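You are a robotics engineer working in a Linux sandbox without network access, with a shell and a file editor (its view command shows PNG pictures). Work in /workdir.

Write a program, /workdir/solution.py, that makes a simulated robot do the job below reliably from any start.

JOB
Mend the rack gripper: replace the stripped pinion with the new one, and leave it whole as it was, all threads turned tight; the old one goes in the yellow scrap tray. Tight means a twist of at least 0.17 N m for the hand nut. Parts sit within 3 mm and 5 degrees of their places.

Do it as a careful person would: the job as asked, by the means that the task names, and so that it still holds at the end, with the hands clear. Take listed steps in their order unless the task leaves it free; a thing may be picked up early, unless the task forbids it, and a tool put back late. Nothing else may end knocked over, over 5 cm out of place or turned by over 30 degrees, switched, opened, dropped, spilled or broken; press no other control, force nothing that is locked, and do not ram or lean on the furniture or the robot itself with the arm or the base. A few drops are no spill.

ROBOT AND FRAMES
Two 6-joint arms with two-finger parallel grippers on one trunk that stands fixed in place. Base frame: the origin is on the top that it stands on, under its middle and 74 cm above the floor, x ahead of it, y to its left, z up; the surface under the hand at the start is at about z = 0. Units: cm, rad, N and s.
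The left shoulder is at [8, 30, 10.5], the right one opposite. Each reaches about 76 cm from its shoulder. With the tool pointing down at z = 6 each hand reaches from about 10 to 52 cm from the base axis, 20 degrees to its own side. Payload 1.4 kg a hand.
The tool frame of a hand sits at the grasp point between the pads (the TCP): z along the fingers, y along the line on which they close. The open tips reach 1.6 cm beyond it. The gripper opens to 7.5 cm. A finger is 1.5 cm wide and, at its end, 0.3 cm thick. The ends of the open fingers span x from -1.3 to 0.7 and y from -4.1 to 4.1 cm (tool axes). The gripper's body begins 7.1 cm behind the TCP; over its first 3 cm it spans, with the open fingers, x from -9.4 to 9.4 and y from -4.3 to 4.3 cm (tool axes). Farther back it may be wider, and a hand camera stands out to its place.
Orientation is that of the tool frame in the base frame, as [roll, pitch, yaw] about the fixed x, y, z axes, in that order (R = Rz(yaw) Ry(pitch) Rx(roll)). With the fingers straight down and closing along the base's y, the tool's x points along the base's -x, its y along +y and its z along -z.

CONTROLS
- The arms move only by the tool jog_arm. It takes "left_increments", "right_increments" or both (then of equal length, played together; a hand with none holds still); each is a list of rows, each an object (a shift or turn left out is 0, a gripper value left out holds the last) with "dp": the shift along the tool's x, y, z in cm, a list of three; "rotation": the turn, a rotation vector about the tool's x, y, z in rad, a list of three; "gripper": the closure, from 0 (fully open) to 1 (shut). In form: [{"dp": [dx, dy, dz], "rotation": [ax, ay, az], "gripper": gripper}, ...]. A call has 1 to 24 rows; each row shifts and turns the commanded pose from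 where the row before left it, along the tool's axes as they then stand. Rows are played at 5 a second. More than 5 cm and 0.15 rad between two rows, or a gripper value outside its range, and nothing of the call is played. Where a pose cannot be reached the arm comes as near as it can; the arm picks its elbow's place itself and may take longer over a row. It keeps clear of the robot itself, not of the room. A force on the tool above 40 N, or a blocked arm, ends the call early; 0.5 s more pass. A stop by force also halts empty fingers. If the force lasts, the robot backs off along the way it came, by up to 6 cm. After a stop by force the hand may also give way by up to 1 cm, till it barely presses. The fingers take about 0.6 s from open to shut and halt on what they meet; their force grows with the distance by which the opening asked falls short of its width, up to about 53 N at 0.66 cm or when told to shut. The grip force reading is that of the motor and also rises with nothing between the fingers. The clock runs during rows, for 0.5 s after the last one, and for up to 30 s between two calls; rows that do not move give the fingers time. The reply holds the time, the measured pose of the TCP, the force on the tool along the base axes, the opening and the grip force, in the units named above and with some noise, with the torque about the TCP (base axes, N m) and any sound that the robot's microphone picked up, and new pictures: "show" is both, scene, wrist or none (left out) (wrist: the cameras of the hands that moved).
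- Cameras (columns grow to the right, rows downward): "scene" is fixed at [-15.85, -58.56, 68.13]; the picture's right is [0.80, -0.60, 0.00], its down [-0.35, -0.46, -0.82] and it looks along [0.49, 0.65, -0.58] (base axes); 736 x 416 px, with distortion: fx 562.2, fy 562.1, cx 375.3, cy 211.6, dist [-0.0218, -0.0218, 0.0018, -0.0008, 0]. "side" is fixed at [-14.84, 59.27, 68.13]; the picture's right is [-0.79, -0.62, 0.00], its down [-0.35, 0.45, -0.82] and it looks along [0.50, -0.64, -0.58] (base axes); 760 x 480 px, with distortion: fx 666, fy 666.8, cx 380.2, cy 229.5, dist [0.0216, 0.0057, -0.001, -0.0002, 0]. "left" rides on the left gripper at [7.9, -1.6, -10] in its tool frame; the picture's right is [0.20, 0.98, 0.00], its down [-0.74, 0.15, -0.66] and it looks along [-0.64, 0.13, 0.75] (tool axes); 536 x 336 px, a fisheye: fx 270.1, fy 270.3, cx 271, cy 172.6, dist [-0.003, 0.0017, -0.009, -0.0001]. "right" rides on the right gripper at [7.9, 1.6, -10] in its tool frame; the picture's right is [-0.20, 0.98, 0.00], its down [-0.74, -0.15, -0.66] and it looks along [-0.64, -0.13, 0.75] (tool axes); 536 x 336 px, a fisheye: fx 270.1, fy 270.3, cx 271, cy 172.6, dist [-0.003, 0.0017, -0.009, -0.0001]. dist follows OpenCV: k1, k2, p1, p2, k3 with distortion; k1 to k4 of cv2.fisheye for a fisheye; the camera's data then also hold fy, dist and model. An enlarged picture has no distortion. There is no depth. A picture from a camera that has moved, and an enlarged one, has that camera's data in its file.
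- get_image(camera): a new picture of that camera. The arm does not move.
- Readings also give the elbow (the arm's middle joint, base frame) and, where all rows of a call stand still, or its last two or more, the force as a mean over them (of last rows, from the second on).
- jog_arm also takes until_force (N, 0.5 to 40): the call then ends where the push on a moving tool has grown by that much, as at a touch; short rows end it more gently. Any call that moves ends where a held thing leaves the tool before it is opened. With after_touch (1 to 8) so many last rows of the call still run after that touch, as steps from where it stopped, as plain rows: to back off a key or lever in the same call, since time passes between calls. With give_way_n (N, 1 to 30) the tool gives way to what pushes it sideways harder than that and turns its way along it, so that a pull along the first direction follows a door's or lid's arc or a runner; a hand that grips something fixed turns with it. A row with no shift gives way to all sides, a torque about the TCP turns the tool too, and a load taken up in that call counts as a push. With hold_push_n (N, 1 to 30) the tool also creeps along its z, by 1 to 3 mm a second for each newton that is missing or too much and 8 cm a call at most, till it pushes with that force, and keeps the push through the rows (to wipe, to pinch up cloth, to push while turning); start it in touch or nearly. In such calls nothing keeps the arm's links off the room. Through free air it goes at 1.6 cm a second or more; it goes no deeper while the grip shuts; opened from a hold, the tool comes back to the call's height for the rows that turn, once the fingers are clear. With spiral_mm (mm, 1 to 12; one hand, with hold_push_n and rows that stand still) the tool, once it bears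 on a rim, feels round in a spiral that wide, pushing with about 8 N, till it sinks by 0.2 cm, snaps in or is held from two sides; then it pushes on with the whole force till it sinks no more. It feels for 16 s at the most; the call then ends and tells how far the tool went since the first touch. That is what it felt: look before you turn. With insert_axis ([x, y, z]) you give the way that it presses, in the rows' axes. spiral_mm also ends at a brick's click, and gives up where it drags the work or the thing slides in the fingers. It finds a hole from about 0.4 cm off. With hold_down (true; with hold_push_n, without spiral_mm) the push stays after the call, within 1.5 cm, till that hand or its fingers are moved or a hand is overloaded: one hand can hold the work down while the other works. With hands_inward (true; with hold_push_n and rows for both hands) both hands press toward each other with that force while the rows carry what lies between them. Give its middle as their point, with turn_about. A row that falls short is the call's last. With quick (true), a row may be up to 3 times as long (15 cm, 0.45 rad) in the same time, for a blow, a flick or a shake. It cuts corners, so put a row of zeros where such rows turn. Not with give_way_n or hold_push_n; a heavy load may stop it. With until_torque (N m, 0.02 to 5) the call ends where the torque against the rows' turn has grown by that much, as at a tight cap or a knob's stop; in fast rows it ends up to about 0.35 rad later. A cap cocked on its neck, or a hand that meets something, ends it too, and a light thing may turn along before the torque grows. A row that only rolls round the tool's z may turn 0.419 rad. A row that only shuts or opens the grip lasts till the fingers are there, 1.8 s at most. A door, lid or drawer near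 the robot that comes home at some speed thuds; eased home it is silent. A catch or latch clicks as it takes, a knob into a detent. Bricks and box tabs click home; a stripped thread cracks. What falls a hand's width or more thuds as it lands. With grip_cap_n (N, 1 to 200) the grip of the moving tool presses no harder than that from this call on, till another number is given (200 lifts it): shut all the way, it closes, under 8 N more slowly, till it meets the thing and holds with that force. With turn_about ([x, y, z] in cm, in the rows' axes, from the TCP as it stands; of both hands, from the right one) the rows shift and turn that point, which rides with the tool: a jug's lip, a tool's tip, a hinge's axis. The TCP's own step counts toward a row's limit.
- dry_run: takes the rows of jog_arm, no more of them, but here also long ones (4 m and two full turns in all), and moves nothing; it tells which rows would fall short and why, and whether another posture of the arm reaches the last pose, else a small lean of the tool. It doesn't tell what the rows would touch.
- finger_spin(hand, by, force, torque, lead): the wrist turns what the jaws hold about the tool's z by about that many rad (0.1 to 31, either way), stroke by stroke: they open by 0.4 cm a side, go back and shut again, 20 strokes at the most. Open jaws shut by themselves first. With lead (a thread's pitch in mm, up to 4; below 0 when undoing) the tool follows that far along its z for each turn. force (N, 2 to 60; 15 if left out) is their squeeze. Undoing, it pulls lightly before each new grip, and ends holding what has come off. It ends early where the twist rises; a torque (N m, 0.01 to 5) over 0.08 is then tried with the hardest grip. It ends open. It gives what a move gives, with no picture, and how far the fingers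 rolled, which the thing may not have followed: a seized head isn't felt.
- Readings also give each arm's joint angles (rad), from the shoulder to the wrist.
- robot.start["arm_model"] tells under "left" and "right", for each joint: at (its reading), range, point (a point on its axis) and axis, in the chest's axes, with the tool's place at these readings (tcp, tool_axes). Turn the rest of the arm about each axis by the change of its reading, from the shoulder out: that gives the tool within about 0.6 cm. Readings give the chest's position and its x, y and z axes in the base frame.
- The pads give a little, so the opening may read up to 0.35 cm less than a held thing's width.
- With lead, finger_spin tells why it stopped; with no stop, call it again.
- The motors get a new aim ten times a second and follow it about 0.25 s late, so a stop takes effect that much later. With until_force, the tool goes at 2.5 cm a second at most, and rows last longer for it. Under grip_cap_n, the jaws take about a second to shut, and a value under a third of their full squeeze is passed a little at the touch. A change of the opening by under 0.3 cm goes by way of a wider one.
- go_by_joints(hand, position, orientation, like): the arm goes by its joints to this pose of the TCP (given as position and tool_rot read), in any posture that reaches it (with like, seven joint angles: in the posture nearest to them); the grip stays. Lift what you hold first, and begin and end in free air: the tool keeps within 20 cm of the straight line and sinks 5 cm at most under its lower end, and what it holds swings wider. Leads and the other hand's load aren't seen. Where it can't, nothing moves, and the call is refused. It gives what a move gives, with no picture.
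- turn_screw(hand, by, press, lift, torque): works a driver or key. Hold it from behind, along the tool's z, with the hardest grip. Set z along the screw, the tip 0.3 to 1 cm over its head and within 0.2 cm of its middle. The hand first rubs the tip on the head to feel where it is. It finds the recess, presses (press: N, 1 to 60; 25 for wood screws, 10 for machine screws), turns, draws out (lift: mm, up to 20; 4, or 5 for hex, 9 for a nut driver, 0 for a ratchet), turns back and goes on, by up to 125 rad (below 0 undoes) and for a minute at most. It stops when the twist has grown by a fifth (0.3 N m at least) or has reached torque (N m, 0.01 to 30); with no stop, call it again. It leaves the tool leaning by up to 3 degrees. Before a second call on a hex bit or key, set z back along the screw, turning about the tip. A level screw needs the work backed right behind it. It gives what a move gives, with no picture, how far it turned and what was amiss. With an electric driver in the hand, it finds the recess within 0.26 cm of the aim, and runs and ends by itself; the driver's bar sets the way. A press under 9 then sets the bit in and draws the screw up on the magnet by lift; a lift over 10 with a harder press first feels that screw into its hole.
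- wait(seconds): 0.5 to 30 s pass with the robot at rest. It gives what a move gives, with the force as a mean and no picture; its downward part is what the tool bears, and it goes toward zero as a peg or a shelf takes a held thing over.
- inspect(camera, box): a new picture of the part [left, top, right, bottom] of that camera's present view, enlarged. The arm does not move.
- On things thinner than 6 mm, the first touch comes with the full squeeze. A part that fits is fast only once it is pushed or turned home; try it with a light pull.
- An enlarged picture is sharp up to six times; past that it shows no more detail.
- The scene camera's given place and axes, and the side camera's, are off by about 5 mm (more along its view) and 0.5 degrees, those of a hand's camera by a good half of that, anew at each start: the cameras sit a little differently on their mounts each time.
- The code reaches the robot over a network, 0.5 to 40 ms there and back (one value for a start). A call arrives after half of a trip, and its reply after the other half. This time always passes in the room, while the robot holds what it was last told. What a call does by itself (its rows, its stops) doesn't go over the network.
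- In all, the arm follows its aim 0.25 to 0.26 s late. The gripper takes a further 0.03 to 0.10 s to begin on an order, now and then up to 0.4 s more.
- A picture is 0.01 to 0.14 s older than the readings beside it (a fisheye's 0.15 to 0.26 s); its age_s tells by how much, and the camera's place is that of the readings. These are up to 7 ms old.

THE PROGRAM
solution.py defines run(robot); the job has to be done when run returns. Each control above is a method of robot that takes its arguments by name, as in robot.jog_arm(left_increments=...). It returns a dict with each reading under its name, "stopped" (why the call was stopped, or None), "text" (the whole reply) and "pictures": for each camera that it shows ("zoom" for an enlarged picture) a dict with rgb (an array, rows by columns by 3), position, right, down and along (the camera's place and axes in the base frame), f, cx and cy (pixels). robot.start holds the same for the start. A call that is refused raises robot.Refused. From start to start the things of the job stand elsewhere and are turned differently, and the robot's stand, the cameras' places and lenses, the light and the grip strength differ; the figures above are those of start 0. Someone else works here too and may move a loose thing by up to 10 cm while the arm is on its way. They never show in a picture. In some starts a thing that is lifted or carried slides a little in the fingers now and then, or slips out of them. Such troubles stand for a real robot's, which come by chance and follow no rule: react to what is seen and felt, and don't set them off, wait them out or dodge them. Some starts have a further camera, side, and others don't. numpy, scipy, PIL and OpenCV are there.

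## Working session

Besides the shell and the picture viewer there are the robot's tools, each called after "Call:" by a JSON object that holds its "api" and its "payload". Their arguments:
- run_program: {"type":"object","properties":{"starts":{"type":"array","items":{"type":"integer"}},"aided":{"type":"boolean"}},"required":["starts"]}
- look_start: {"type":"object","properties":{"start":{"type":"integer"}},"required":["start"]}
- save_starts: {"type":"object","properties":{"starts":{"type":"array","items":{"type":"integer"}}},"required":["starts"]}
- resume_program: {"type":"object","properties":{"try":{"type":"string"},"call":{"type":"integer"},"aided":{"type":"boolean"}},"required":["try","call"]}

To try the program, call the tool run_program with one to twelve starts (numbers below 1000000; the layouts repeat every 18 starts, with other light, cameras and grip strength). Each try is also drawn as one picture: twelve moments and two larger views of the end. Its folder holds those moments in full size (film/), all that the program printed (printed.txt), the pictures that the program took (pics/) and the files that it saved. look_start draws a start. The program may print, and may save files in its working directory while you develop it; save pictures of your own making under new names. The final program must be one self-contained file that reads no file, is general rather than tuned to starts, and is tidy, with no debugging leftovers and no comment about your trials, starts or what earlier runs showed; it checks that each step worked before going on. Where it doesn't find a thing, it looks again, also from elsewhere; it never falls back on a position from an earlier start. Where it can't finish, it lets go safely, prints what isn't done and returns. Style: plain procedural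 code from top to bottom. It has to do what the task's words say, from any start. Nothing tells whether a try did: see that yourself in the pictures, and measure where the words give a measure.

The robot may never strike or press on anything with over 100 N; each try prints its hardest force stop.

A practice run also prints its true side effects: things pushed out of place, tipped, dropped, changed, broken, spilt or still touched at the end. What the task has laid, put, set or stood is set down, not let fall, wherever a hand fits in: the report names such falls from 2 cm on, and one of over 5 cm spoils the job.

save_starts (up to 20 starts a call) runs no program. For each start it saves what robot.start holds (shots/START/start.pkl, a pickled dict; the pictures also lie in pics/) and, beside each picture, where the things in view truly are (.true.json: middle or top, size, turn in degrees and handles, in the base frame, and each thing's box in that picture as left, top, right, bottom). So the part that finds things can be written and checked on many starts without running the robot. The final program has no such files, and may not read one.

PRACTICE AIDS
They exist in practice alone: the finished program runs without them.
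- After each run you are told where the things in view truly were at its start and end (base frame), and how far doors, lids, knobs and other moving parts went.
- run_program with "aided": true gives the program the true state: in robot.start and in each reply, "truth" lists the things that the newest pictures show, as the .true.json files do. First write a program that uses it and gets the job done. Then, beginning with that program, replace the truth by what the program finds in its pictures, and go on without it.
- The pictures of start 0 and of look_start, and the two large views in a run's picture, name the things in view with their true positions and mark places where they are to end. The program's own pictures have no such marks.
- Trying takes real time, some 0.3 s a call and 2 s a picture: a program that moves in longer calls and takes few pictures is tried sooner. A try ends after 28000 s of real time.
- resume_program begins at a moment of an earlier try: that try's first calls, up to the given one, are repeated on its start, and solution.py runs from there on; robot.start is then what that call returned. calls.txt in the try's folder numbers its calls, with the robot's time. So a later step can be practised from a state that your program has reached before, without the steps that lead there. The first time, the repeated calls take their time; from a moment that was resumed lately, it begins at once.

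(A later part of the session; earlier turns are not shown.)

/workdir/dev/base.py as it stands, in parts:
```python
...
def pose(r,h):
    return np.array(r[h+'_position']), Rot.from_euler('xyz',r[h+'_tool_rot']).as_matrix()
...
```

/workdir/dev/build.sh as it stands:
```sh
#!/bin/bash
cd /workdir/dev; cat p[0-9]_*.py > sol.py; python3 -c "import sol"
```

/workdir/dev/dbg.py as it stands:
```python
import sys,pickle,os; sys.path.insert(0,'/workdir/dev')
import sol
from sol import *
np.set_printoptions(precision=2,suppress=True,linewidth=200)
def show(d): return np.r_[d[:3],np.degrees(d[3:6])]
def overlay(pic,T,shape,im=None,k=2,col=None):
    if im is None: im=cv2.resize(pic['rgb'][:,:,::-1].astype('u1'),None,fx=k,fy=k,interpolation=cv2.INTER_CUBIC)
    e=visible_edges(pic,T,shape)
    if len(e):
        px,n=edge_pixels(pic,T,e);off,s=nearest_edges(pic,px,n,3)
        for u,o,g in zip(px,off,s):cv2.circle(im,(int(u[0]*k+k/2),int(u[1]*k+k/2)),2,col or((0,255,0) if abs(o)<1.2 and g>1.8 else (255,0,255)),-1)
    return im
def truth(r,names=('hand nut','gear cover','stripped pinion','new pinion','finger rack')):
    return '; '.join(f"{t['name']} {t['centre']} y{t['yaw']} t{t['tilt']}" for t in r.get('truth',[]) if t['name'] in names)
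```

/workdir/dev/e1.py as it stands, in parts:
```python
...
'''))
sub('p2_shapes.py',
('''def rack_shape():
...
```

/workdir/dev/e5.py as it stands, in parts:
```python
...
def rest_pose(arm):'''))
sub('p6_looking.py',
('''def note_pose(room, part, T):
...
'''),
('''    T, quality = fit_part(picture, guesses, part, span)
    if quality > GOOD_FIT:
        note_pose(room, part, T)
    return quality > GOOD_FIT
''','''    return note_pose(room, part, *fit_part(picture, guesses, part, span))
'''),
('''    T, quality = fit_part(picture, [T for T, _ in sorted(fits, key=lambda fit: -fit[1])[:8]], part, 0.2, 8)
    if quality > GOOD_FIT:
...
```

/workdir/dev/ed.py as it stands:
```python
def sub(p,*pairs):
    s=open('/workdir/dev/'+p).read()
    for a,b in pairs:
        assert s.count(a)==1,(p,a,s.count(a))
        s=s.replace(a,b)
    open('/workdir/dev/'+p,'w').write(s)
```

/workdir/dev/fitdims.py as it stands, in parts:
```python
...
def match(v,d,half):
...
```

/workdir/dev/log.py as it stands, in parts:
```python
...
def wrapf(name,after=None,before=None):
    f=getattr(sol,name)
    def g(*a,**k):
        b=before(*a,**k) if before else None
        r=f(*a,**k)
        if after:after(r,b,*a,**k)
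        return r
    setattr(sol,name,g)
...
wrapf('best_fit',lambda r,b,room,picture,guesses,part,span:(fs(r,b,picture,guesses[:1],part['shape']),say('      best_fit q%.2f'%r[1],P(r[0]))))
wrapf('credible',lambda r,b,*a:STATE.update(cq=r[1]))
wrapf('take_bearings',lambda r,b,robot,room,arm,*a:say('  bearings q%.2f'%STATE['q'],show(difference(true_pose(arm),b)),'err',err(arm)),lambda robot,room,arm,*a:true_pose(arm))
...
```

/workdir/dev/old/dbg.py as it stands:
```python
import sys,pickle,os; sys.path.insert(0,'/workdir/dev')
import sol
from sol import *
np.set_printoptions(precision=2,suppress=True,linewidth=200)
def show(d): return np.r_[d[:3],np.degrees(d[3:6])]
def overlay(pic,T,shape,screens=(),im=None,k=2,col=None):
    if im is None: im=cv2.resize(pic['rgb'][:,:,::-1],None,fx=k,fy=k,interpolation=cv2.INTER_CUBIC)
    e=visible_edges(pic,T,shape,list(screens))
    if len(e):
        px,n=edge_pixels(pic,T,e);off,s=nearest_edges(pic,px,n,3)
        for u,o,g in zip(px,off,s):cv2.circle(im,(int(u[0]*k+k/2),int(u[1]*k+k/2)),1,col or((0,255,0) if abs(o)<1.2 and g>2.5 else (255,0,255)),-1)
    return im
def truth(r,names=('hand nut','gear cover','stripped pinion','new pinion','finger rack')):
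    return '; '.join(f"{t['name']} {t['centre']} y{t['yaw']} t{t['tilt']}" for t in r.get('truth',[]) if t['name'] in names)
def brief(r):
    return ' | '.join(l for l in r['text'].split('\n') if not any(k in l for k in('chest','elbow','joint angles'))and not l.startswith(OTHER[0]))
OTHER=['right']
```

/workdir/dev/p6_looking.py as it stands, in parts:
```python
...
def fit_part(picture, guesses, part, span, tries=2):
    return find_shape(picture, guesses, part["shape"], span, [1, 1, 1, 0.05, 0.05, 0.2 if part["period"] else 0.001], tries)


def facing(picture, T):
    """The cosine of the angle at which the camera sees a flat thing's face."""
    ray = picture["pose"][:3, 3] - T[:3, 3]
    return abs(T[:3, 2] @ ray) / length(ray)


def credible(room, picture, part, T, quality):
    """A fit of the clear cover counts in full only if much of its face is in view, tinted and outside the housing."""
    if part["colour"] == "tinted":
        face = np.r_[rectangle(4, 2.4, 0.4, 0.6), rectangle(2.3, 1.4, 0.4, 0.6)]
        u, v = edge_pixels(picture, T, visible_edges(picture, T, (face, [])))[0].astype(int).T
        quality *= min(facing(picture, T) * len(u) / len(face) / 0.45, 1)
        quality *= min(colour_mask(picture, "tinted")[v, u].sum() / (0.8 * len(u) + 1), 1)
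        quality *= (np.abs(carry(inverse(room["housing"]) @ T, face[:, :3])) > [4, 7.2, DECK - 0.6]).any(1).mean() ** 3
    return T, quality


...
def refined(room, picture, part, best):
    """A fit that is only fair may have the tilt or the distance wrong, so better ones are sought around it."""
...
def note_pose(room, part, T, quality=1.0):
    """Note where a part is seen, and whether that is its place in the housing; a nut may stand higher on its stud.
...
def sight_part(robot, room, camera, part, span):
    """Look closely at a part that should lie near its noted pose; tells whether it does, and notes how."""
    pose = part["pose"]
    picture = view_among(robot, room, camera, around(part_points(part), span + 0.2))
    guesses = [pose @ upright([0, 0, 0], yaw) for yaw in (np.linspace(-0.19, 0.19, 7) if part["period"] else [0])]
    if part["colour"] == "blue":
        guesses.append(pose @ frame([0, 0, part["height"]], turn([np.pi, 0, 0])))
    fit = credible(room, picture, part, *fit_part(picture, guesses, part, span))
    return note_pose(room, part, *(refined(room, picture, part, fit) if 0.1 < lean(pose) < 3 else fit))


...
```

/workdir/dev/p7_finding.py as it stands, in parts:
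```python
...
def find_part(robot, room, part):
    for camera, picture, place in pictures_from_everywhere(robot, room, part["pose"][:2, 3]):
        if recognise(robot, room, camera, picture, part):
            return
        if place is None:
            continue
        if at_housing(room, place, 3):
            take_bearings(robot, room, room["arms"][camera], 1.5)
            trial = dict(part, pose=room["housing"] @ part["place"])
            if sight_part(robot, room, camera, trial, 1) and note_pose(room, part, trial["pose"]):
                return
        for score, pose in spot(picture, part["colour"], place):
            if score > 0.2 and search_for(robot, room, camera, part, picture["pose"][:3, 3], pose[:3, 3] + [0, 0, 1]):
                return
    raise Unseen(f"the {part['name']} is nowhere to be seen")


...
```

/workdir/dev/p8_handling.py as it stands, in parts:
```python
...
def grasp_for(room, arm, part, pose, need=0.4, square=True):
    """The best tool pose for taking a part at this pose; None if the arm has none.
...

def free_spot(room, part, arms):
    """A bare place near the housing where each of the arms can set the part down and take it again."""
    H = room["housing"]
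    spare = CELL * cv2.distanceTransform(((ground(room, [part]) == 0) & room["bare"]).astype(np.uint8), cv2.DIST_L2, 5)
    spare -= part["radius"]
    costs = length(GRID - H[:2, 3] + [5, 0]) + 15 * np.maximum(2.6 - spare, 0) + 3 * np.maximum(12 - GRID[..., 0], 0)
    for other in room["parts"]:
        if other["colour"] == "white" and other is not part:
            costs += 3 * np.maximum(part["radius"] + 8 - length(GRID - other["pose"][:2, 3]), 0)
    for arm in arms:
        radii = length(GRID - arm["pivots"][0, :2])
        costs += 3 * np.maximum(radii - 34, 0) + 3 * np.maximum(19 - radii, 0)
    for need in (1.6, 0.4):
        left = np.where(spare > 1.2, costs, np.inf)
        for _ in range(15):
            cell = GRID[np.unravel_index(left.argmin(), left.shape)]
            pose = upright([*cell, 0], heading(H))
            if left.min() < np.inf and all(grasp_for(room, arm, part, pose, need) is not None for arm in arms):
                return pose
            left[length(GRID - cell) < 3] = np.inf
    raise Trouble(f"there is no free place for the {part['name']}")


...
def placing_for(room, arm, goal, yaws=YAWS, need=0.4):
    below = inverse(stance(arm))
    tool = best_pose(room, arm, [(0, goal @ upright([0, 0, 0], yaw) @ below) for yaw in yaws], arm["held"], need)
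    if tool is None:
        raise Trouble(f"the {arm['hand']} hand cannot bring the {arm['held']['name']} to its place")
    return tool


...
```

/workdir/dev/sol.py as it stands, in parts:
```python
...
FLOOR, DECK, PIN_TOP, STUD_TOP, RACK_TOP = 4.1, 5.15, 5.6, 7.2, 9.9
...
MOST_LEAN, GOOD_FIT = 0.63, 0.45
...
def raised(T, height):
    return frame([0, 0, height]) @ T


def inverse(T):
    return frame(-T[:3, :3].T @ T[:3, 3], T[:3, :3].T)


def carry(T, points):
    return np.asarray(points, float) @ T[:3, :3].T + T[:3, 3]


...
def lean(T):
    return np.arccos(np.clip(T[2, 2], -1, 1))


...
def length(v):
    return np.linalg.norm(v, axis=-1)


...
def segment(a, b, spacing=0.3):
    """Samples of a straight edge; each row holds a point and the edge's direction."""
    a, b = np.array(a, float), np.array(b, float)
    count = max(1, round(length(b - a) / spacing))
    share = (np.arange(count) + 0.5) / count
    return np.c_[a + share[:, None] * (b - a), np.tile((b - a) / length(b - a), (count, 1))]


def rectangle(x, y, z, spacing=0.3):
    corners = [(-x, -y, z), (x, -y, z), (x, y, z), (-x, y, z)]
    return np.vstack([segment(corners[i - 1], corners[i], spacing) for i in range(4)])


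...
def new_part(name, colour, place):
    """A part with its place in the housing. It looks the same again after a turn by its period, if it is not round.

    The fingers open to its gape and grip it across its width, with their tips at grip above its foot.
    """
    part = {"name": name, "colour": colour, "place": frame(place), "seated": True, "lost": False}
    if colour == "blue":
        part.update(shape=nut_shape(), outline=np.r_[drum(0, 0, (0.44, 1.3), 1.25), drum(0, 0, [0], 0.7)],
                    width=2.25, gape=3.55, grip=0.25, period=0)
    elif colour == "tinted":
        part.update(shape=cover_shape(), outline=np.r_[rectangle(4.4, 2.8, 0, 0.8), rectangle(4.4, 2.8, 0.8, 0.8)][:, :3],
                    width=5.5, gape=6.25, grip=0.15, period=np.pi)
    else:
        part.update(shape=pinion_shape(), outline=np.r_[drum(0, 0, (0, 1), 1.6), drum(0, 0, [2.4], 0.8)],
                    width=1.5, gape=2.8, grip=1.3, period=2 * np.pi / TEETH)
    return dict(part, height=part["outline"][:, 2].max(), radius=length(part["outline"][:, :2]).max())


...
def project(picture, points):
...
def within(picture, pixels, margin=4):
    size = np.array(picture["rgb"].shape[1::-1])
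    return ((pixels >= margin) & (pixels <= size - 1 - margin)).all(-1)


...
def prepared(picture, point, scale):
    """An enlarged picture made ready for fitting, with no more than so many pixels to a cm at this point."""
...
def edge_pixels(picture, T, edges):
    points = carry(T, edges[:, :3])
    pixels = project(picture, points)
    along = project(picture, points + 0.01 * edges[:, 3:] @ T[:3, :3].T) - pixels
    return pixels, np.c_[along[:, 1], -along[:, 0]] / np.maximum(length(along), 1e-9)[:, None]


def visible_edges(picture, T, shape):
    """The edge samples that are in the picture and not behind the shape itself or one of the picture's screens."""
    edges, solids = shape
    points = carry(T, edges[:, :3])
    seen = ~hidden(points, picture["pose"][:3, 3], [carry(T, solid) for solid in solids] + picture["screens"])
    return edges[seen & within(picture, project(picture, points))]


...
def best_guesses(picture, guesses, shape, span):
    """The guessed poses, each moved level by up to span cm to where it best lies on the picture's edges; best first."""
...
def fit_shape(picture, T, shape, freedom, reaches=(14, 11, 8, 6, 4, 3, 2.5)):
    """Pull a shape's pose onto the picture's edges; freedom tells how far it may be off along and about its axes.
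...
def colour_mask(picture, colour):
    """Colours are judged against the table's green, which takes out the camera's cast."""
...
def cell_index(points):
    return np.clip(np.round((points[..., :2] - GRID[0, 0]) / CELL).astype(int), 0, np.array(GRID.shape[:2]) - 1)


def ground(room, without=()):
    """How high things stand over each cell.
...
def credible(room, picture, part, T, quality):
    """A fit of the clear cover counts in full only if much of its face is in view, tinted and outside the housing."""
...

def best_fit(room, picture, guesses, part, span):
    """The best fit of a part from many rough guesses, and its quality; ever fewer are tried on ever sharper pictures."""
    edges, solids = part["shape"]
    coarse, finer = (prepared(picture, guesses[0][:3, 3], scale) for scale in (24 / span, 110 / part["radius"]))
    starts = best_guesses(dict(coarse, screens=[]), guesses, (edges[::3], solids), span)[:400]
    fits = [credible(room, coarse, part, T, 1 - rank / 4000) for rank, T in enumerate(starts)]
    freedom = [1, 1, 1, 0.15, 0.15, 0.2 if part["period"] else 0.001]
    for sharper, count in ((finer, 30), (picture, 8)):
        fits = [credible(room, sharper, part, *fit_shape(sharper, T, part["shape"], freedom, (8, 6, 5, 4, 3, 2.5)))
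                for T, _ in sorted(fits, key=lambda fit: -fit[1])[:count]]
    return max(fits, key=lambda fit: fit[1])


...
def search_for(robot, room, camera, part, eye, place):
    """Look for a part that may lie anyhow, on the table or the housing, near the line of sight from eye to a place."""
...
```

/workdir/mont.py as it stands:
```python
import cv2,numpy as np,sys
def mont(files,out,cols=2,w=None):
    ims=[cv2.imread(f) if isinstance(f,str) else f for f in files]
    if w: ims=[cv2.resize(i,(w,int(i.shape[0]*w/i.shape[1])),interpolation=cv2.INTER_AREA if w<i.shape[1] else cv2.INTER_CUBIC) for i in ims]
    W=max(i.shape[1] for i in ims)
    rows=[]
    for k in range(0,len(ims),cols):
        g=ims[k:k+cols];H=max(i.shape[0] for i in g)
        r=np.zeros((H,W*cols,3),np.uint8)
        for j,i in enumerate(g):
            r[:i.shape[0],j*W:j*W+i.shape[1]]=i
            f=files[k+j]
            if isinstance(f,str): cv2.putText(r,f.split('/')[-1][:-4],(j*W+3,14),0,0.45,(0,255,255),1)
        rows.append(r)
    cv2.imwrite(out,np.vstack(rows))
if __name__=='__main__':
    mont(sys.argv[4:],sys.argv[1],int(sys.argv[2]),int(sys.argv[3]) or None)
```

View /workdir/v/a.png

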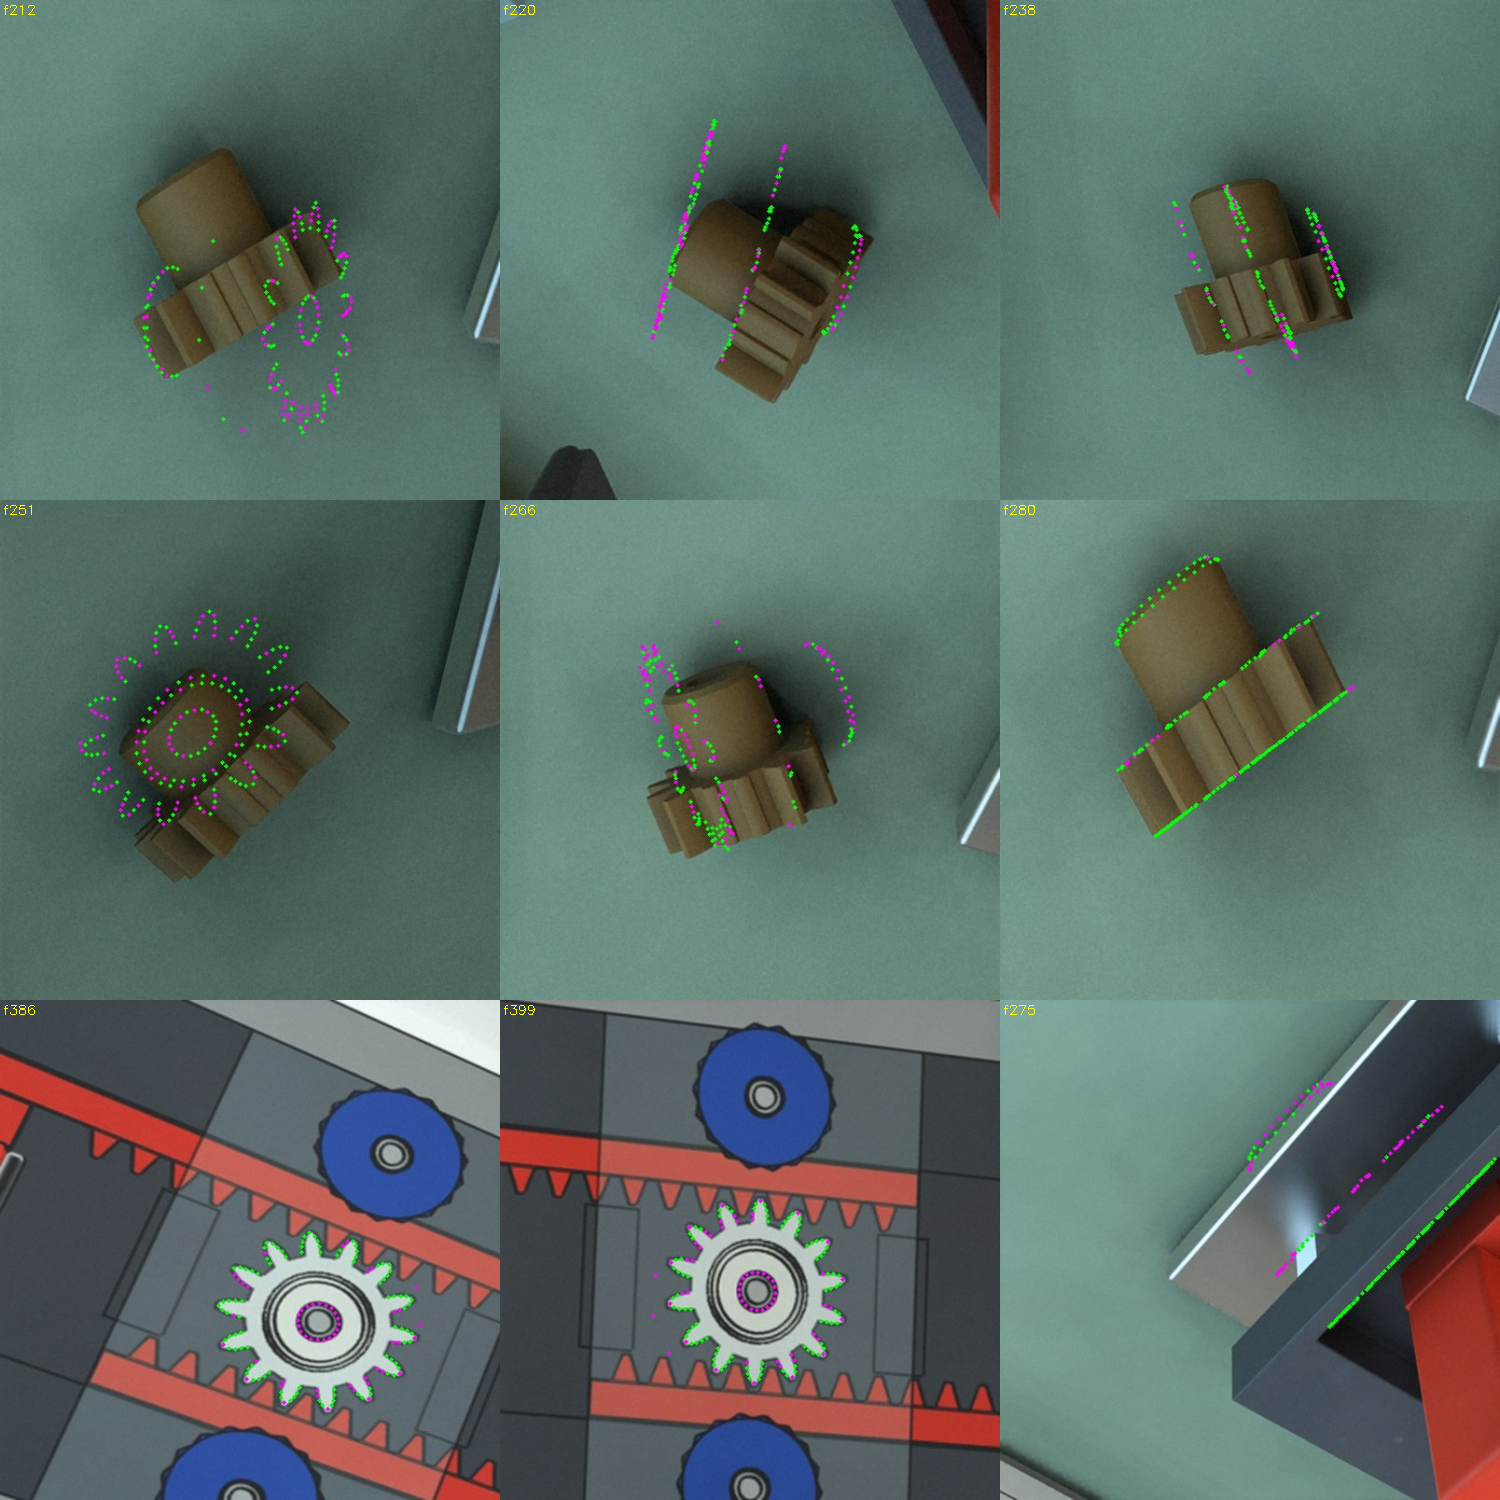

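```bash
cd /workdir; cat dev/t_srch.py; cat dev/ed.py; for d in runs/02[0-5]*; do n=$(grep -cE 'search (left|right) (near nut|far nut|new pinion|stripped)' $d/log.txt 2>/dev/null); [ "$n" != 0 ] && echo -n "$d:$n "; done; df -h /workdir | tail -1
```

```text
from t_cov import *
import multiprocessing as mp
def one(c):
    d,n,kind,cam,p,r,C,tilt=c;t0=time.time()
    rooms=sorted(int(f.split('room')[-1][:-4]) for f in glob.glob(f'/workdir/runs/{d}/room*.pkl'))
    room=pickle.load(open(f'/workdir/runs/{d}/room{max(k for k in rooms if k<n)}.pkl','rb'));part=room['parts'][2];part['lost']=True
    px=project(p,C[None])[0]
    vis=within(p,px,30) and not hidden(C[None]+[[0,0,.5]],p['pose'][:3,3],p['screens'][:4])[0]
    def crop(robot,room,camera,points):
        q=project(p,points);lo=np.clip(q.min(0),0,500).astype(int);hi=np.clip(q.max(0),lo+24,536).astype(int);k=536/max(hi-lo)
        rgb=cv2.resize(p['rgb'][lo[1]:hi[1],lo[0]:hi[0]],None,fx=min(k,1.6),fy=min(k,1.6),interpolation=cv2.INTER_CUBIC);k=min(k,1.6)
        return prepared(dict(p,rgb=rgb,f=p['f']*k,cx=(p['cx']-lo[0]+.5)*k-.5,cy=(p['cy']-lo[1]+.5)*k-.5),points.mean(0),75)
    sol.view_among=crop;got=[]
    def np_(room,part,T,q=1):got.append((T,q));return NP(room,part,T,q)
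    sol.note_pose=np_;out=''
    for s,pose in [x for x in spot(p,'tinted',C) if length(at_height(p['pose'][:3,3],C,.5)-x[1][:3,3])<7][:1]:
        if s>.2:
            ok=sol.search_for(None,room,cam,part,p['pose'][:3,3],pose[:3,3]+[0,0,1]);T,q=got[-1];miss=length(carry(T,[0,0,.4])-C);dt=abs(min(np.degrees(lean(T)),180-np.degrees(lean(T)))-min(tilt,180-tilt))
            out+=' %.2f%s'%(q,('+' if miss<2.5 and dt<10 else 'F') if ok else '-')
            if ok:break
    return f'{d[9:]}/{n}{out}'
NP=sol.note_pose
if __name__=='__main__':
    cs=list(cases('023_*','search'));per={}
    cs=[c for c in cs if c[0] not in('023_start11','023_start1') and within(c[4],project(c[4],c[6][None])[0],30)]
    for c in cs:per.setdefault((c[0],tuple(c[6].round())),[]).append(c)
    cs=[c for v in per.values() for c in v[:int(sys.argv[1])]]
    with mp.Pool(2) as P:
        t0=time.time();L=P.map(one,cs,1);t=', '.join(L);print(t);print('hits',t.count('+'),'false',t.count('F'),'of',len(L),'%.0fs each'%((time.time()-t0)*2/len(L)))
def sub(p,*pairs):
    s=open('/workdir/dev/'+p).read()
    for a,b in pairs:
        assert s.count(a)==1,(p,a,s.count(a))
        s=s.replace(a,b)
    open('/workdir/dev/'+p,'w').write(s)
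runs/020_start21:12 runs/022_start37: runs/022_start38: runs/025_start1:2 runs/025_start13:35 runs/025_start15:1 runs/025_start16:25 runs/025_start20:42 runs/025_start21:1 runs/025_start22:1 runs/025_start24:13 runs/025_start32:1 runs/025_start35:2 runs/025_start5:6 runs/025_start9:24 /dev/vda        252G   21G   61G  26% /
```

```bash
cd /workdir; cat > dev/t_op.py <<'E'
from dbg import *
import glob,re,time,multiprocessing as mp
KEY={'near nut':'hand nut','far nut':'hand nut','stripped pinion':'stripped','new pinion':'new pinion'}
def cases():
    for d in sorted(glob.glob('/workdir/runs/025_*')):
        for l in open(d+'/log.txt'):
            m=re.match(r'\s*(\d+)\s+\d+\s+search (\w+) (near nut|far nut|stripped pinion|new pinion) \[([^\]]*)\] (\w+) q([\d.]+)',l)
            if m:yield d,int(m[1]),m[2],m[3],np.array(m[4].split(),float),m[5],float(m[6])
NP=sol.note_pose
def load(c):
    d,n,cam,name,place,ok,q=c
    p,g,r,truth=pickle.load(open(f'{d}/f{n:03d}.pkl','rb'));p=prepared(p,g[0][:3,3],1000)
    rooms=sorted(int(f.split('room')[-1][:-4]) for f in glob.glob(f'{d}/room*.pkl'))
    room=pickle.load(open(f'{d}/room{max(k for k in rooms if k<n)}.pkl','rb'))
    part=[x for x in room['parts'] if x['name']==name][0];new=new_part(name,part['colour'],(0,0,0))
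    part.update({k:new[k] for k in new if k not in('place','seated','lost')},lost=True)
    ts=[t for t in truth if KEY[name] in t['name'] and 'centre' in t]
    ts=[t for t in ts if within(p,project(p,np.array([t['centre']],float))[0],60)]
    return p,room,part,ts
def one(c):
    d,n,cam,name,place,ok0,q0=c;p,room,part,ts=load(c)
    sol.view_among=lambda *a:p;got=[]
    def np_(room,part,T,q=1):got.append((T,q));return q>=GOOD_FIT
    sol.note_pose=np_;t0=time.time()
    ok=sol.search_for(None,room,cam,part,p['pose'][:3,3],place);T,q=got[-1]
    cv2.imwrite(f'/workdir/v/op_{d[-2:].lstrip("t")}_{n}.jpg',overlay(p,T,part['shape'],k=1))
    C=carry(T,[0,0,part['height']/2]);good=[t for t in ts if length(C-t['centre'])<2.5 and abs(np.degrees(lean(T))-t['tilt'])<15]
    tag=('+' if good else 'F') if ok else ('-' if ts else '.')
    return f'{d[-2:].lstrip("t")}/{n} {name[:3]} {q0:.2f}>{q:.2f}{tag}'+(' t%d/%d'%(np.degrees(lean(T)),ts[0]['tilt']) if ts else '')
if __name__=='__main__':
    cs=list(cases());mode=sys.argv[1]
    seen=[len(load(c)[3])>0 for c in cs]
    if mode=='pos':cs=[c for c,s in zip(cs,seen) if s and not(c[6]>.7 and c[5]=='False' and c[1]>110)]
    if mode=='neg':cs=[c for c,s in zip(cs,seen) if not s and c[6]>.28]
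    with mp.Pool(2) as P:
        t0=time.time();L=P.map(one,cs,1);t=', '.join(L);print(t);print('hits',t.count('+'),'false',t.count('F'),'of',len(L),'%.0fs each'%((time.time()-t0)*2/len(L)))
E
cd dev; OMP_NUM_THREADS=1 python3 t_op.py pos
```

```text
1/91 nea 0.45>0.50F t27/0, 1/101 nea 0.45>0.51F t23/0, 13/150 str 0.19>0.21- t123/74, 13/160 str 0.20>0.20- t116/74, 13/172 str 0.24>0.23- t119/74, 13/193 str 0.20>0.18- t126/74, 13/219 str 0.34>0.34- t89/74, 13/220 str 0.33>0.33- t92/74, 13/221 str 0.29>0.32- t92/74, 13/222 str 0.24>0.19- t25/74, 13/228 str 0.16>0.17- t89/74, 13/239 str 0.25>0.24- t116/74, 13/249 str 0.22>0.29- t120/74, 13/250 str 0.21>0.24- t118/74, 13/273 str 0.18>0.17- t121/74, 13/299 str 0.34>0.37- t93/74, 13/300 str 0.32>0.30- t93/74, 13/301 str 0.24>0.35- t90/74, 15/212 str 0.71>0.72+ t20/20, 16/108 far 0.79>0.79+ t0/0, 16/212 str 0.23>0.23- t119/111, 16/220 str 0.31>0.27- t87/111, 16/238 str 0.24>0.26- t88/111, 16/251 str 0.27>0.31- t22/111, 16/266 str 0.28>0.29- t116/111, 16/280 str 0.42>0.42- t109/111, 20/113 far 0.87>0.87+ t4/4, 21/278 far 0.86>0.85+ t1/0, 22/64 nea 0.71>0.70F t26/153, 24/226 str 0.52>0.52+ t111/111, 24/309 new 0.92>0.92+ t21/22, 24/402 far 0.71>0.71+ t90/90, 35/110 far 0.79>0.80+ t1/0, 35/111 far 0.67>0.67+ t90/90, 5/170 far 0.82>0.78+ t1/0, 5/308 new 0.76>0.76+ t90/90, 9/102 far 0.33>0.38- t19/70, 9/103 far 0.76>0.76+ t0/0, 9/107 far 0.42>0.42- t34/70, 9/108 far 0.92>0.92+ t0/0, 9/115 far 0.38>0.38- t36/70, 9/134 far 0.27>0.37- t93/70, 9/164 far 0.30>0.30- t117/70, 9/171 far 0.37>0.35- t22/70, 9/176 far 0.45>0.45- t32/70, 9/178 far 0.43>0.43- t26/70, 9/184 far 0.36>0.36- t116/70, 9/203 far 0.34>0.38- t25/70, 9/230 far 0.32>0.31- t72/70
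hits 13 false 3 of 49 5s each
```

```bash
cd /workdir/dev; mkdir -p old/v25; cp p[0-9]_*.py sol.py old/v25/; python3 - <<'E'
from ed import sub
sub('p6_looking.py',
('''def best_fit(room, picture, guesses, part, span):''','''def colour_match(picture, part, T):
    """How well the patch of a part's colour matches its outline at this pose."""
    drawn = np.zeros(picture["rgb"].shape[:2], np.uint8)
    for solid in part["shape"][1]:
        cv2.fillConvexPoly(drawn, cv2.convexHull(project(picture, carry(T, solid)).astype(np.int32)), 1)
    size = int(0.5 * np.sqrt(drawn.sum())) + 1
    patch = colour_mask(picture, part["colour"]) & cv2.dilate(drawn, np.ones((size, size), np.uint8))
    return (drawn & patch).sum() / ((drawn | patch).sum() + 1)


def with_sides(picture, part, T):
    """A part's shape with the lines where its round sides turn away from the camera."""
    x, y, _ = carry(inverse(T), picture["pose"][:3, 3])
    aside = np.array([-y, x]) / np.hypot(x, y)
    lines = [segment((*radius * side * aside, low), (*radius * side * aside, high), 0.07)
             for radius, low, high in part["sides"] for side in (-1, 1)]
    return np.vstack([part["shape"][0], *lines]), part["shape"][1]


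def best_fit(room, picture, guesses, part, span):'''),
('''    fits = [credible(room, coarse, part, T, 1 - rank / 4000) for rank, T in enumerate(starts)]
''','''
    def rated(picture, T, quality, full=0.7):
        if part["colour"] == "tinted":
            return credible(room, picture, part, T, quality)
        return T, quality * min(colour_match(picture, part, T) / full, 1)

    fits = [rated(coarse, T, 1 - rank / 4000, 1) for rank, T in enumerate(starts)]
'''),
('''        fits = [credible(room, sharper, part, *fit_shape(sharper, T, part["shape"], freedom, (8, 6, 5, 4, 3, 2.5)))
''','''        fits = [rated(sharper, *fit_shape(sharper, T, with_sides(picture, part, T), freedom, (8, 6, 5, 4, 3, 2.5)))
'''))
sub('p2_shapes.py',
('width=2.25, gape=3.55, grip=0.25, period=0)','sides=[(1.2, 0.44, 1.3), (0.7, 0, 0.44)], width=2.25, gape=3.55, grip=0.25, period=0)'),
('width=5.5, gape=6.25','sides=[], width=5.5, gape=6.25'),
('width=1.5, gape=2.8','sides=[(0.8, 1, 2.3)], width=1.5, gape=2.8'))
E
bash build.sh; OMP_NUM_THREADS=1 python3 t_op.py pos
```

```text
1/91 nea 0.45>0.38- t26/0, 1/101 nea 0.45>0.40- t28/0, 13/150 str 0.19>0.21- t120/74, 13/160 str 0.20>0.28- t128/74, 13/172 str 0.24>0.29- t34/74, 13/193 str 0.20>0.22- t117/74, 13/219 str 0.34>0.10- t89/74, 13/220 str 0.33>0.05- t117/74, 13/221 str 0.29>0.08- t93/74, 13/222 str 0.24>0.07- t25/74, 13/228 str 0.16>0.22- t119/74, 13/239 str 0.25>0.29- t106/74, 13/249 str 0.22>0.21- t22/74, 13/250 str 0.21>0.16- t25/74, 13/273 str 0.18>0.22- t120/74, 13/299 str 0.34>0.04- t23/74, 13/300 str 0.32>0.07- t84/74, 13/301 str 0.24>0.09- t90/74, 15/212 str 0.71>0.75+ t20/20, 16/108 far 0.79>0.72+ t0/0, 16/212 str 0.23>0.82+ t110/111, 16/220 str 0.31>0.29- t91/111, 16/238 str 0.24>0.65+ t109/111, 16/251 str 0.27>0.70+ t109/111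, 16/266 str 0.28>0.70+ t110/111, 16/280 str 0.42>0.87+ t109/111, 20/113 far 0.87>0.71+ t5/4, 21/278 far 0.86>0.81+ t1/0, 22/64 nea 0.71>0.72F t25/153, 24/226 str 0.52>0.53+ t111/111, 24/309 new 0.92>0.57+ t21/22, 24/402 far 0.71>0.67+ t90/90, 35/110 far 0.79>0.75+ t1/0, 35/111 far 0.67>0.69+ t90/90, 5/170 far 0.82>0.73+ t1/0, 5/308 new 0.76>0.81+ t90/90, 9/102 far 0.33>0.52F t106/70, 9/103 far 0.76>0.73+ t1/0, 9/107 far 0.42>0.42- t25/70, 9/108 far 0.92>0.86+ t0/0, 9/115 far 0.38>0.35- t23/70, 9/134 far 0.27>0.30- t30/70, 9/164 far 0.30>0.29- t8/70, 9/171 far 0.37>0.47F t107/70, 9/176 far 0.45>0.44- t28/70, 9/178 far 0.43>0.39- t104/70, 9/184 far 0.36>0.40- t129/70, 9/203 far 0.34>0.50+ t60/70, 9/230 far 0.32>0.31- t20/70
hits 19 false 3 of 49 18s each
```

```bash
cd /workdir/dev; grep -n "def colour_match" -A42 p6_looking.py; ls old/v25; cat t_cov.py | head -30
```

```text
155:def colour_match(picture, part, T):
156-    """How well the patch of a part's colour matches its outline at this pose."""
157-    drawn = np.zeros(picture["rgb"].shape[:2], np.uint8)
158-    for solid in part["shape"][1]:
159-        cv2.fillConvexPoly(drawn, cv2.convexHull(project(picture, carry(T, solid)).astype(np.int32)), 1)
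160-    size = int(0.5 * np.sqrt(drawn.sum())) + 1
161-    patch = colour_mask(picture, part["colour"]) & cv2.dilate(drawn, np.ones((size, size), np.uint8))
162-    return (drawn & patch).sum() / ((drawn | patch).sum() + 1)
163-
164-
165-def with_sides(picture, part, T):
166-    """A part's shape with the lines where its round sides turn away from the camera."""
167-    x, y, _ = carry(inverse(T), picture["pose"][:3, 3])
168-    aside = np.array([-y, x]) / np.hypot(x, y)
169-    lines = [segment((*radius * side * aside, low), (*radius * side * aside, high), 0.07)
170-             for radius, low, high in part["sides"] for side in (-1, 1)]
171-    return np.vstack([part["shape"][0], *lines]), part["shape"][1]
172-
173-
174-def best_fit(room, picture, guesses, part, span):
175-    """The best fit of a part from many rough guesses, and its quality; ever fewer are tried on ever sharper pictures."""
176-    edges, solids = part["shape"]
177-    coarse, finer = (prepared(picture, guesses[0][:3, 3], scale) for scale in (24 / span, 110 / part["radius"]))
178-    starts = best_guesses(dict(coarse, screens=[]), guesses, (edges[::3], solids), span)[:400]
179-
180-    def rated(picture, T, quality, full=0.7):
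181-        if part["colour"] == "tinted":
182-            return credible(room, picture, part, T, quality)
183-        return T, quality * min(colour_match(picture, part, T) / full, 1)
184-
185-    fits = [rated(coarse, T, 1 - rank / 4000, 1) for rank, T in enumerate(starts)]
186-    freedom = [1, 1, 1, 0.15, 0.15, 0.2 if part["period"] else 0.001]
187-    for sharper, count in ((finer, 30), (picture, 8)):
188-        fits = [rated(sharper, *fit_shape(sharper, T, with_sides(picture, part, T), freedom, (8, 6, 5, 4, 3, 2.5)))
189-                for T, _ in sorted(fits, key=lambda fit: -fit[1])[:count]]
190-    return max(fits, key=lambda fit: fit[1])
191-
192-
193-def refined(room, picture, part, best):
194-    """A fit that is only fair may have the tilt or the distance wrong, so better ones are sought around it."""
195-    for _ in range(2):
196-        T, quality = best
197-        if 0.25 < quality < 0.75:
p0_head.py
p1_geometry.py
p2_shapes.py
p3_vision.py
p4_arms.py
p5_ways.py
p6_looking.py
p7_finding.py
p8_handling.py
p9_job.py
sol.py
from dbg import *
import glob,re,time
FACE=np.r_[rectangle(4.0,2.4,.4,.6),rectangle(2.3,1.4,.4,.6)]
def shown(p,T):
    e=visible_edges(p,T,(FACE,[]));ray=p['pose'][:3,3]-T[:3,3]
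    if not len(e):return 0,0,0
    u,v=project(p,carry(T,e[:,:3])).round().astype(int).T
    return len(e)/len(FACE),abs(T[:3,2]@ray)/length(ray),colour_mask(p,'tinted')[v,u].mean()
def cases(pat,what='search|sight'):
  for d in sorted(glob.glob('/workdir/runs/'+pat)):
    t=open(d+'/log.txt').read();room=pickle.load(open(sorted(glob.glob(d+'/room*.pkl'))[0],'rb'))
    for m in re.finditer(r'^\s*(\d+)\s+\d+\s+(%s) (\w+) cover (.*)true \[(.*)\] y(\S+) t(\d+)'%what,t,re.M):
        n=int(m[1])
        if not os.path.exists(f'{d}/f{n:03d}.pkl'):continue
        p,g,r,tru=pickle.load(open(f'{d}/f{n:03d}.pkl','rb'));p['green']=room['cameras'][m[3]]['green']
        yield d[14:],n,m[2],m[3],p,r,np.array(eval(m[5])),int(m[7])
if __name__=='__main__':
  rows=[]
  for d,n,kind,c,p,r,C,tilt in cases(sys.argv[1]):
    if r[1]<.45:continue
    T=r[0];miss=length(carry(T,[0,0,.4])-C);dt=abs(min(np.degrees(lean(T)),180-np.degrees(lean(T)))-min(tilt,180-tilt))
    rows.append((miss<2.5 and dt<8,'%s %d %s %s q%.2f miss %.1f dt %.0f seen %.2f cos %.2f tint %.2f'%(d,n,kind,c,r[1],miss,dt,*shown(p,T)),*shown(p,T),r[1]))
  good=np.array([r[2:] for r in rows if r[0]]);print(len(good),'true: seen',np.sort(good[:,0])[:6],'area',np.sort(good[:,0]*good[:,1])[:6],'tint',np.sort(good[:,2])[:6],'q',np.sort(good[:,3])[:6])
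  for r in rows:
    if not r[0]:print(r[1])
```

```bash
cd /workdir/dev; python3 - <<'E'
from ed import sub
s=open('p6_looking.py').read()
a=s.index('def credible(');b=s.index('def with_sides(')
s=s[:a]+'''def masked(picture, part):
    return dict(picture, mask=colour_mask(picture, part["colour"]))


def credibility(room, picture, part, T):
    """How well the part's colour in a masked picture bears out this pose, from 0 to 1.

    The clear cover needs much of its face in view, tinted and outside the housing.
    """
    if part["colour"] == "tinted":
        face = np.r_[rectangle(4, 2.4, 0.4, 0.6), rectangle(2.3, 1.4, 0.4, 0.6)]
        u, v = edge_pixels(picture, T, visible_edges(picture, T, (face, [])))[0].astype(int).T
        outside = (np.abs(carry(inverse(room["housing"]) @ T, face[:, :3])) > [4, 7.2, DECK - 0.6]).any(1).mean()
        shares = facing(picture, T) * len(u) / len(face) / 0.45, picture["mask"][v, u].sum() / (0.8 * len(u) + 1)
        return np.minimum(shares, 1).prod() * outside ** 3
    drawn = np.zeros(picture["mask"].shape, np.uint8)
    for solid in part["shape"][1]:
        cv2.fillConvexPoly(drawn, cv2.convexHull(project(picture, carry(T, solid)).astype(np.int32)), 1)
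    size = int(0.5 * np.sqrt(drawn.sum())) + 1
    patch = picture["mask"] & cv2.dilate(drawn, np.ones((size, size), np.uint8))
    return min((drawn & patch).sum() / (0.8 * (drawn | patch).sum() + 1), 1) ** 0.6


'''+s[b:]
a=s.index('def best_fit(');b=s.index('def refined(')
s=s[:a]+'''def best_fit(room, picture, guesses, part, span):
    """The best fit of a part from many rough guesses, and its quality; ever fewer are tried on ever sharper pictures."""
    edges, solids = part["shape"]
    coarse, finer = (masked(prepared(picture, guesses[0][:3, 3], scale), part) for scale in (24 / span, 110 / part["radius"]))
    starts = best_guesses(dict(coarse, screens=[]), guesses, (edges[::3], solids), span)[:400]
    fits = [(T, (1 - rank / 4000) * credibility(room, coarse, part, T)) for rank, T in enumerate(starts)]
    freedom = [1, 1, 1, 0.15, 0.15, 0.2 if part["period"] else 0.001]
    for sharper, count in ((finer, 30), (masked(picture, part), 8)):
        fits = [fit_shape(sharper, T, with_sides(picture, part, T), freedom, (8, 6, 5, 4, 3, 2.5))
                for T, _ in sorted(fits, key=lambda fit: -fit[1])[:count]]
        fits = [(T, quality * credibility(room, sharper, part, T)) for T, quality in fits]
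    return max(fits, key=lambda fit: fit[1])


'''+s[b:]
open('p6_looking.py','w').write(s)
sub('p6_looking.py',
('''    fit = credible(room, picture, part, *fit_part(picture, guesses, part, span))
    return note_pose(room, part, *(refined(room, picture, part, fit) if 0.1 < lean(pose) < 3 else fit))
''','''    T, quality = fit_part(picture, guesses, part, span)
    if part["colour"] == "tinted":
        quality *= credibility(room, masked(picture, part), part, T)
    if 0.1 < lean(pose) < 3:
        T, quality = refined(room, picture, part, (T, quality))
    return note_pose(room, part, T, quality)
'''))
sub('p7_finding.py',
('''            if score > 0.2 and search_for(robot, room, camera, part, picture["pose"][:3, 3], pose[:3, 3] + [0, 0, 1]):
                return
''','''            low = ground(room)[tuple(cell_index(pose[:3, 3]))] <= RACK_TOP + 0.1
            if score > 0.2 and low and search_for(robot, room, camera, part, picture["pose"][:3, 3], raised(pose, 1)[:3, 3]):
                return
'''))
sub('p8_handling.py',
('''def free_spot(room, part, arms):''','''def can_serve(room, arm, part, pose, need):
    """Tells whether the arm can take the part at this pose, and bring it there if it holds it now."""
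    with suppress(Trouble):
        if arm["held"] is part:
            placing_for(room, arm, pose)
        return grasp_for(room, arm, part, pose, need) is not None
    return False


def free_spot(room, part, arms):'''),
('all(grasp_for(room, arm, part, pose, need) is not None for arm in arms)','all(can_serve(room, arm, part, pose, need) for arm in arms)'))
sub('log.py',("wrapf('credible',lambda r,b,*a:STATE.update(cq=r[1]))","wrapf('credibility',lambda r,b,*a:STATE.update(cq=r));STATE['cq']=1"))
E
bash build.sh; OMP_NUM_THREADS=1 python3 t_op.py pos;  OMP_NUM_THREADS=1 python3 t_op.py neg
```

```text
1/91 nea 0.45>0.41- t24/0, 1/101 nea 0.45>0.39- t27/0, 13/150 str 0.19>0.20- t91/74, 13/160 str 0.20>0.24- t120/74, 13/172 str 0.24>0.24- t21/74, 13/193 str 0.20>0.21- t117/74, 13/219 str 0.34>0.12- t89/74, 13/220 str 0.33>0.07- t117/74, 13/221 str 0.29>0.12- t93/74, 13/222 str 0.24>0.12- t25/74, 13/228 str 0.16>0.21- t119/74, 13/239 str 0.25>0.29- t116/74, 13/249 str 0.22>0.20- t23/74, 13/250 str 0.21>0.15- t25/74, 13/273 str 0.18>0.24- t120/74, 13/299 str 0.34>0.00- t120/74, 13/300 str 0.32>0.11- t93/74, 13/301 str 0.24>0.11- t90/74, 15/212 str 0.71>0.72+ t20/20, 16/108 far 0.79>0.72+ t0/0, 16/212 str 0.23>0.82+ t110/111, 16/220 str 0.31>0.63+ t110/111, 16/238 str 0.24>0.65+ t109/111, 16/251 str 0.27>0.62+ t109/111, 16/266 str 0.28>0.70+ t110/111, 16/280 str 0.42>0.87+ t109/111, 20/113 far 0.87>0.69+ t5/4, 21/278 far 0.86>0.81+ t1/0, 22/64 nea 0.71>0.64F t25/153, 24/226 str 0.52>0.24- t115/111, 24/309 new 0.92>0.62+ t21/22, 24/402 far 0.71>0.66+ t90/90, 35/110 far 0.79>0.75+ t1/0, 35/111 far 0.67>0.69+ t90/90, 5/170 far 0.82>0.71+ t1/0, 5/308 new 0.76>0.76+ t90/90, 9/102 far 0.33>0.50F t106/70, 9/103 far 0.76>0.76+ t0/0, 9/107 far 0.42>0.41- t25/70, 9/108 far 0.92>0.86+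 t0/0, 9/115 far 0.38>0.34- t22/70, 9/134 far 0.27>0.28- t30/70, 9/164 far 0.30>0.27- t8/70, 9/171 far 0.37>0.45F t107/70, 9/176 far 0.45>0.40- t29/70, 9/178 far 0.43>0.42- t23/70, 9/184 far 0.36>0.37- t129/70, 9/203 far 0.34>0.50+ t60/70, 9/230 far 0.32>0.29- t20/70
hits 19 false 3 of 49 5s each
13/179 str 0.30>0.12., 13/186 str 0.38>0.16., 13/238 str 0.31>0.20., 13/257 str 0.30>0.10., 13/264 str 0.36>0.19., 16/283 str 0.51>0.09., 16/324 str 0.34>0.05., 16/358 str 0.40>0.04., 16/453 str 0.41>0.04., 20/235 new 0.33>0.14., 20/236 new 0.32>0.12., 20/238 new 0.41>0.13., 20/255 new 0.44>0.15., 20/256 new 0.46>0.15., 20/257 new 0.45>0.16., 20/275 new 0.45>0.07., 20/301 new 0.38>0.23., 20/386 new 0.58>0.42., 20/399 new 0.49>0.34., 20/415 new 0.52>0.38., 20/431 new 0.52>0.36., 20/447 new 0.50>0.36., 20/465 new 0.53>0.40., 20/483 new 0.56>0.36., 20/500 new 0.53>0.36., 20/517 new 0.50>0.37., 24/181 str 0.39>0.04., 24/206 str 0.42>0.11., 24/308 new 0.50>0.15., 32/299 far 0.87>0.48F
hits 0 false 1 of 30 4s each
```

```bash
cd /workdir; python3 -c "
from mont import mont
mont(['v/op_%s.jpg'%n for n in ('24_226','22_64','32_299','13_160','13_239','9_107','9_203','1_91')],'v/a.png',4,400)"
```

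```text
(no output)
```

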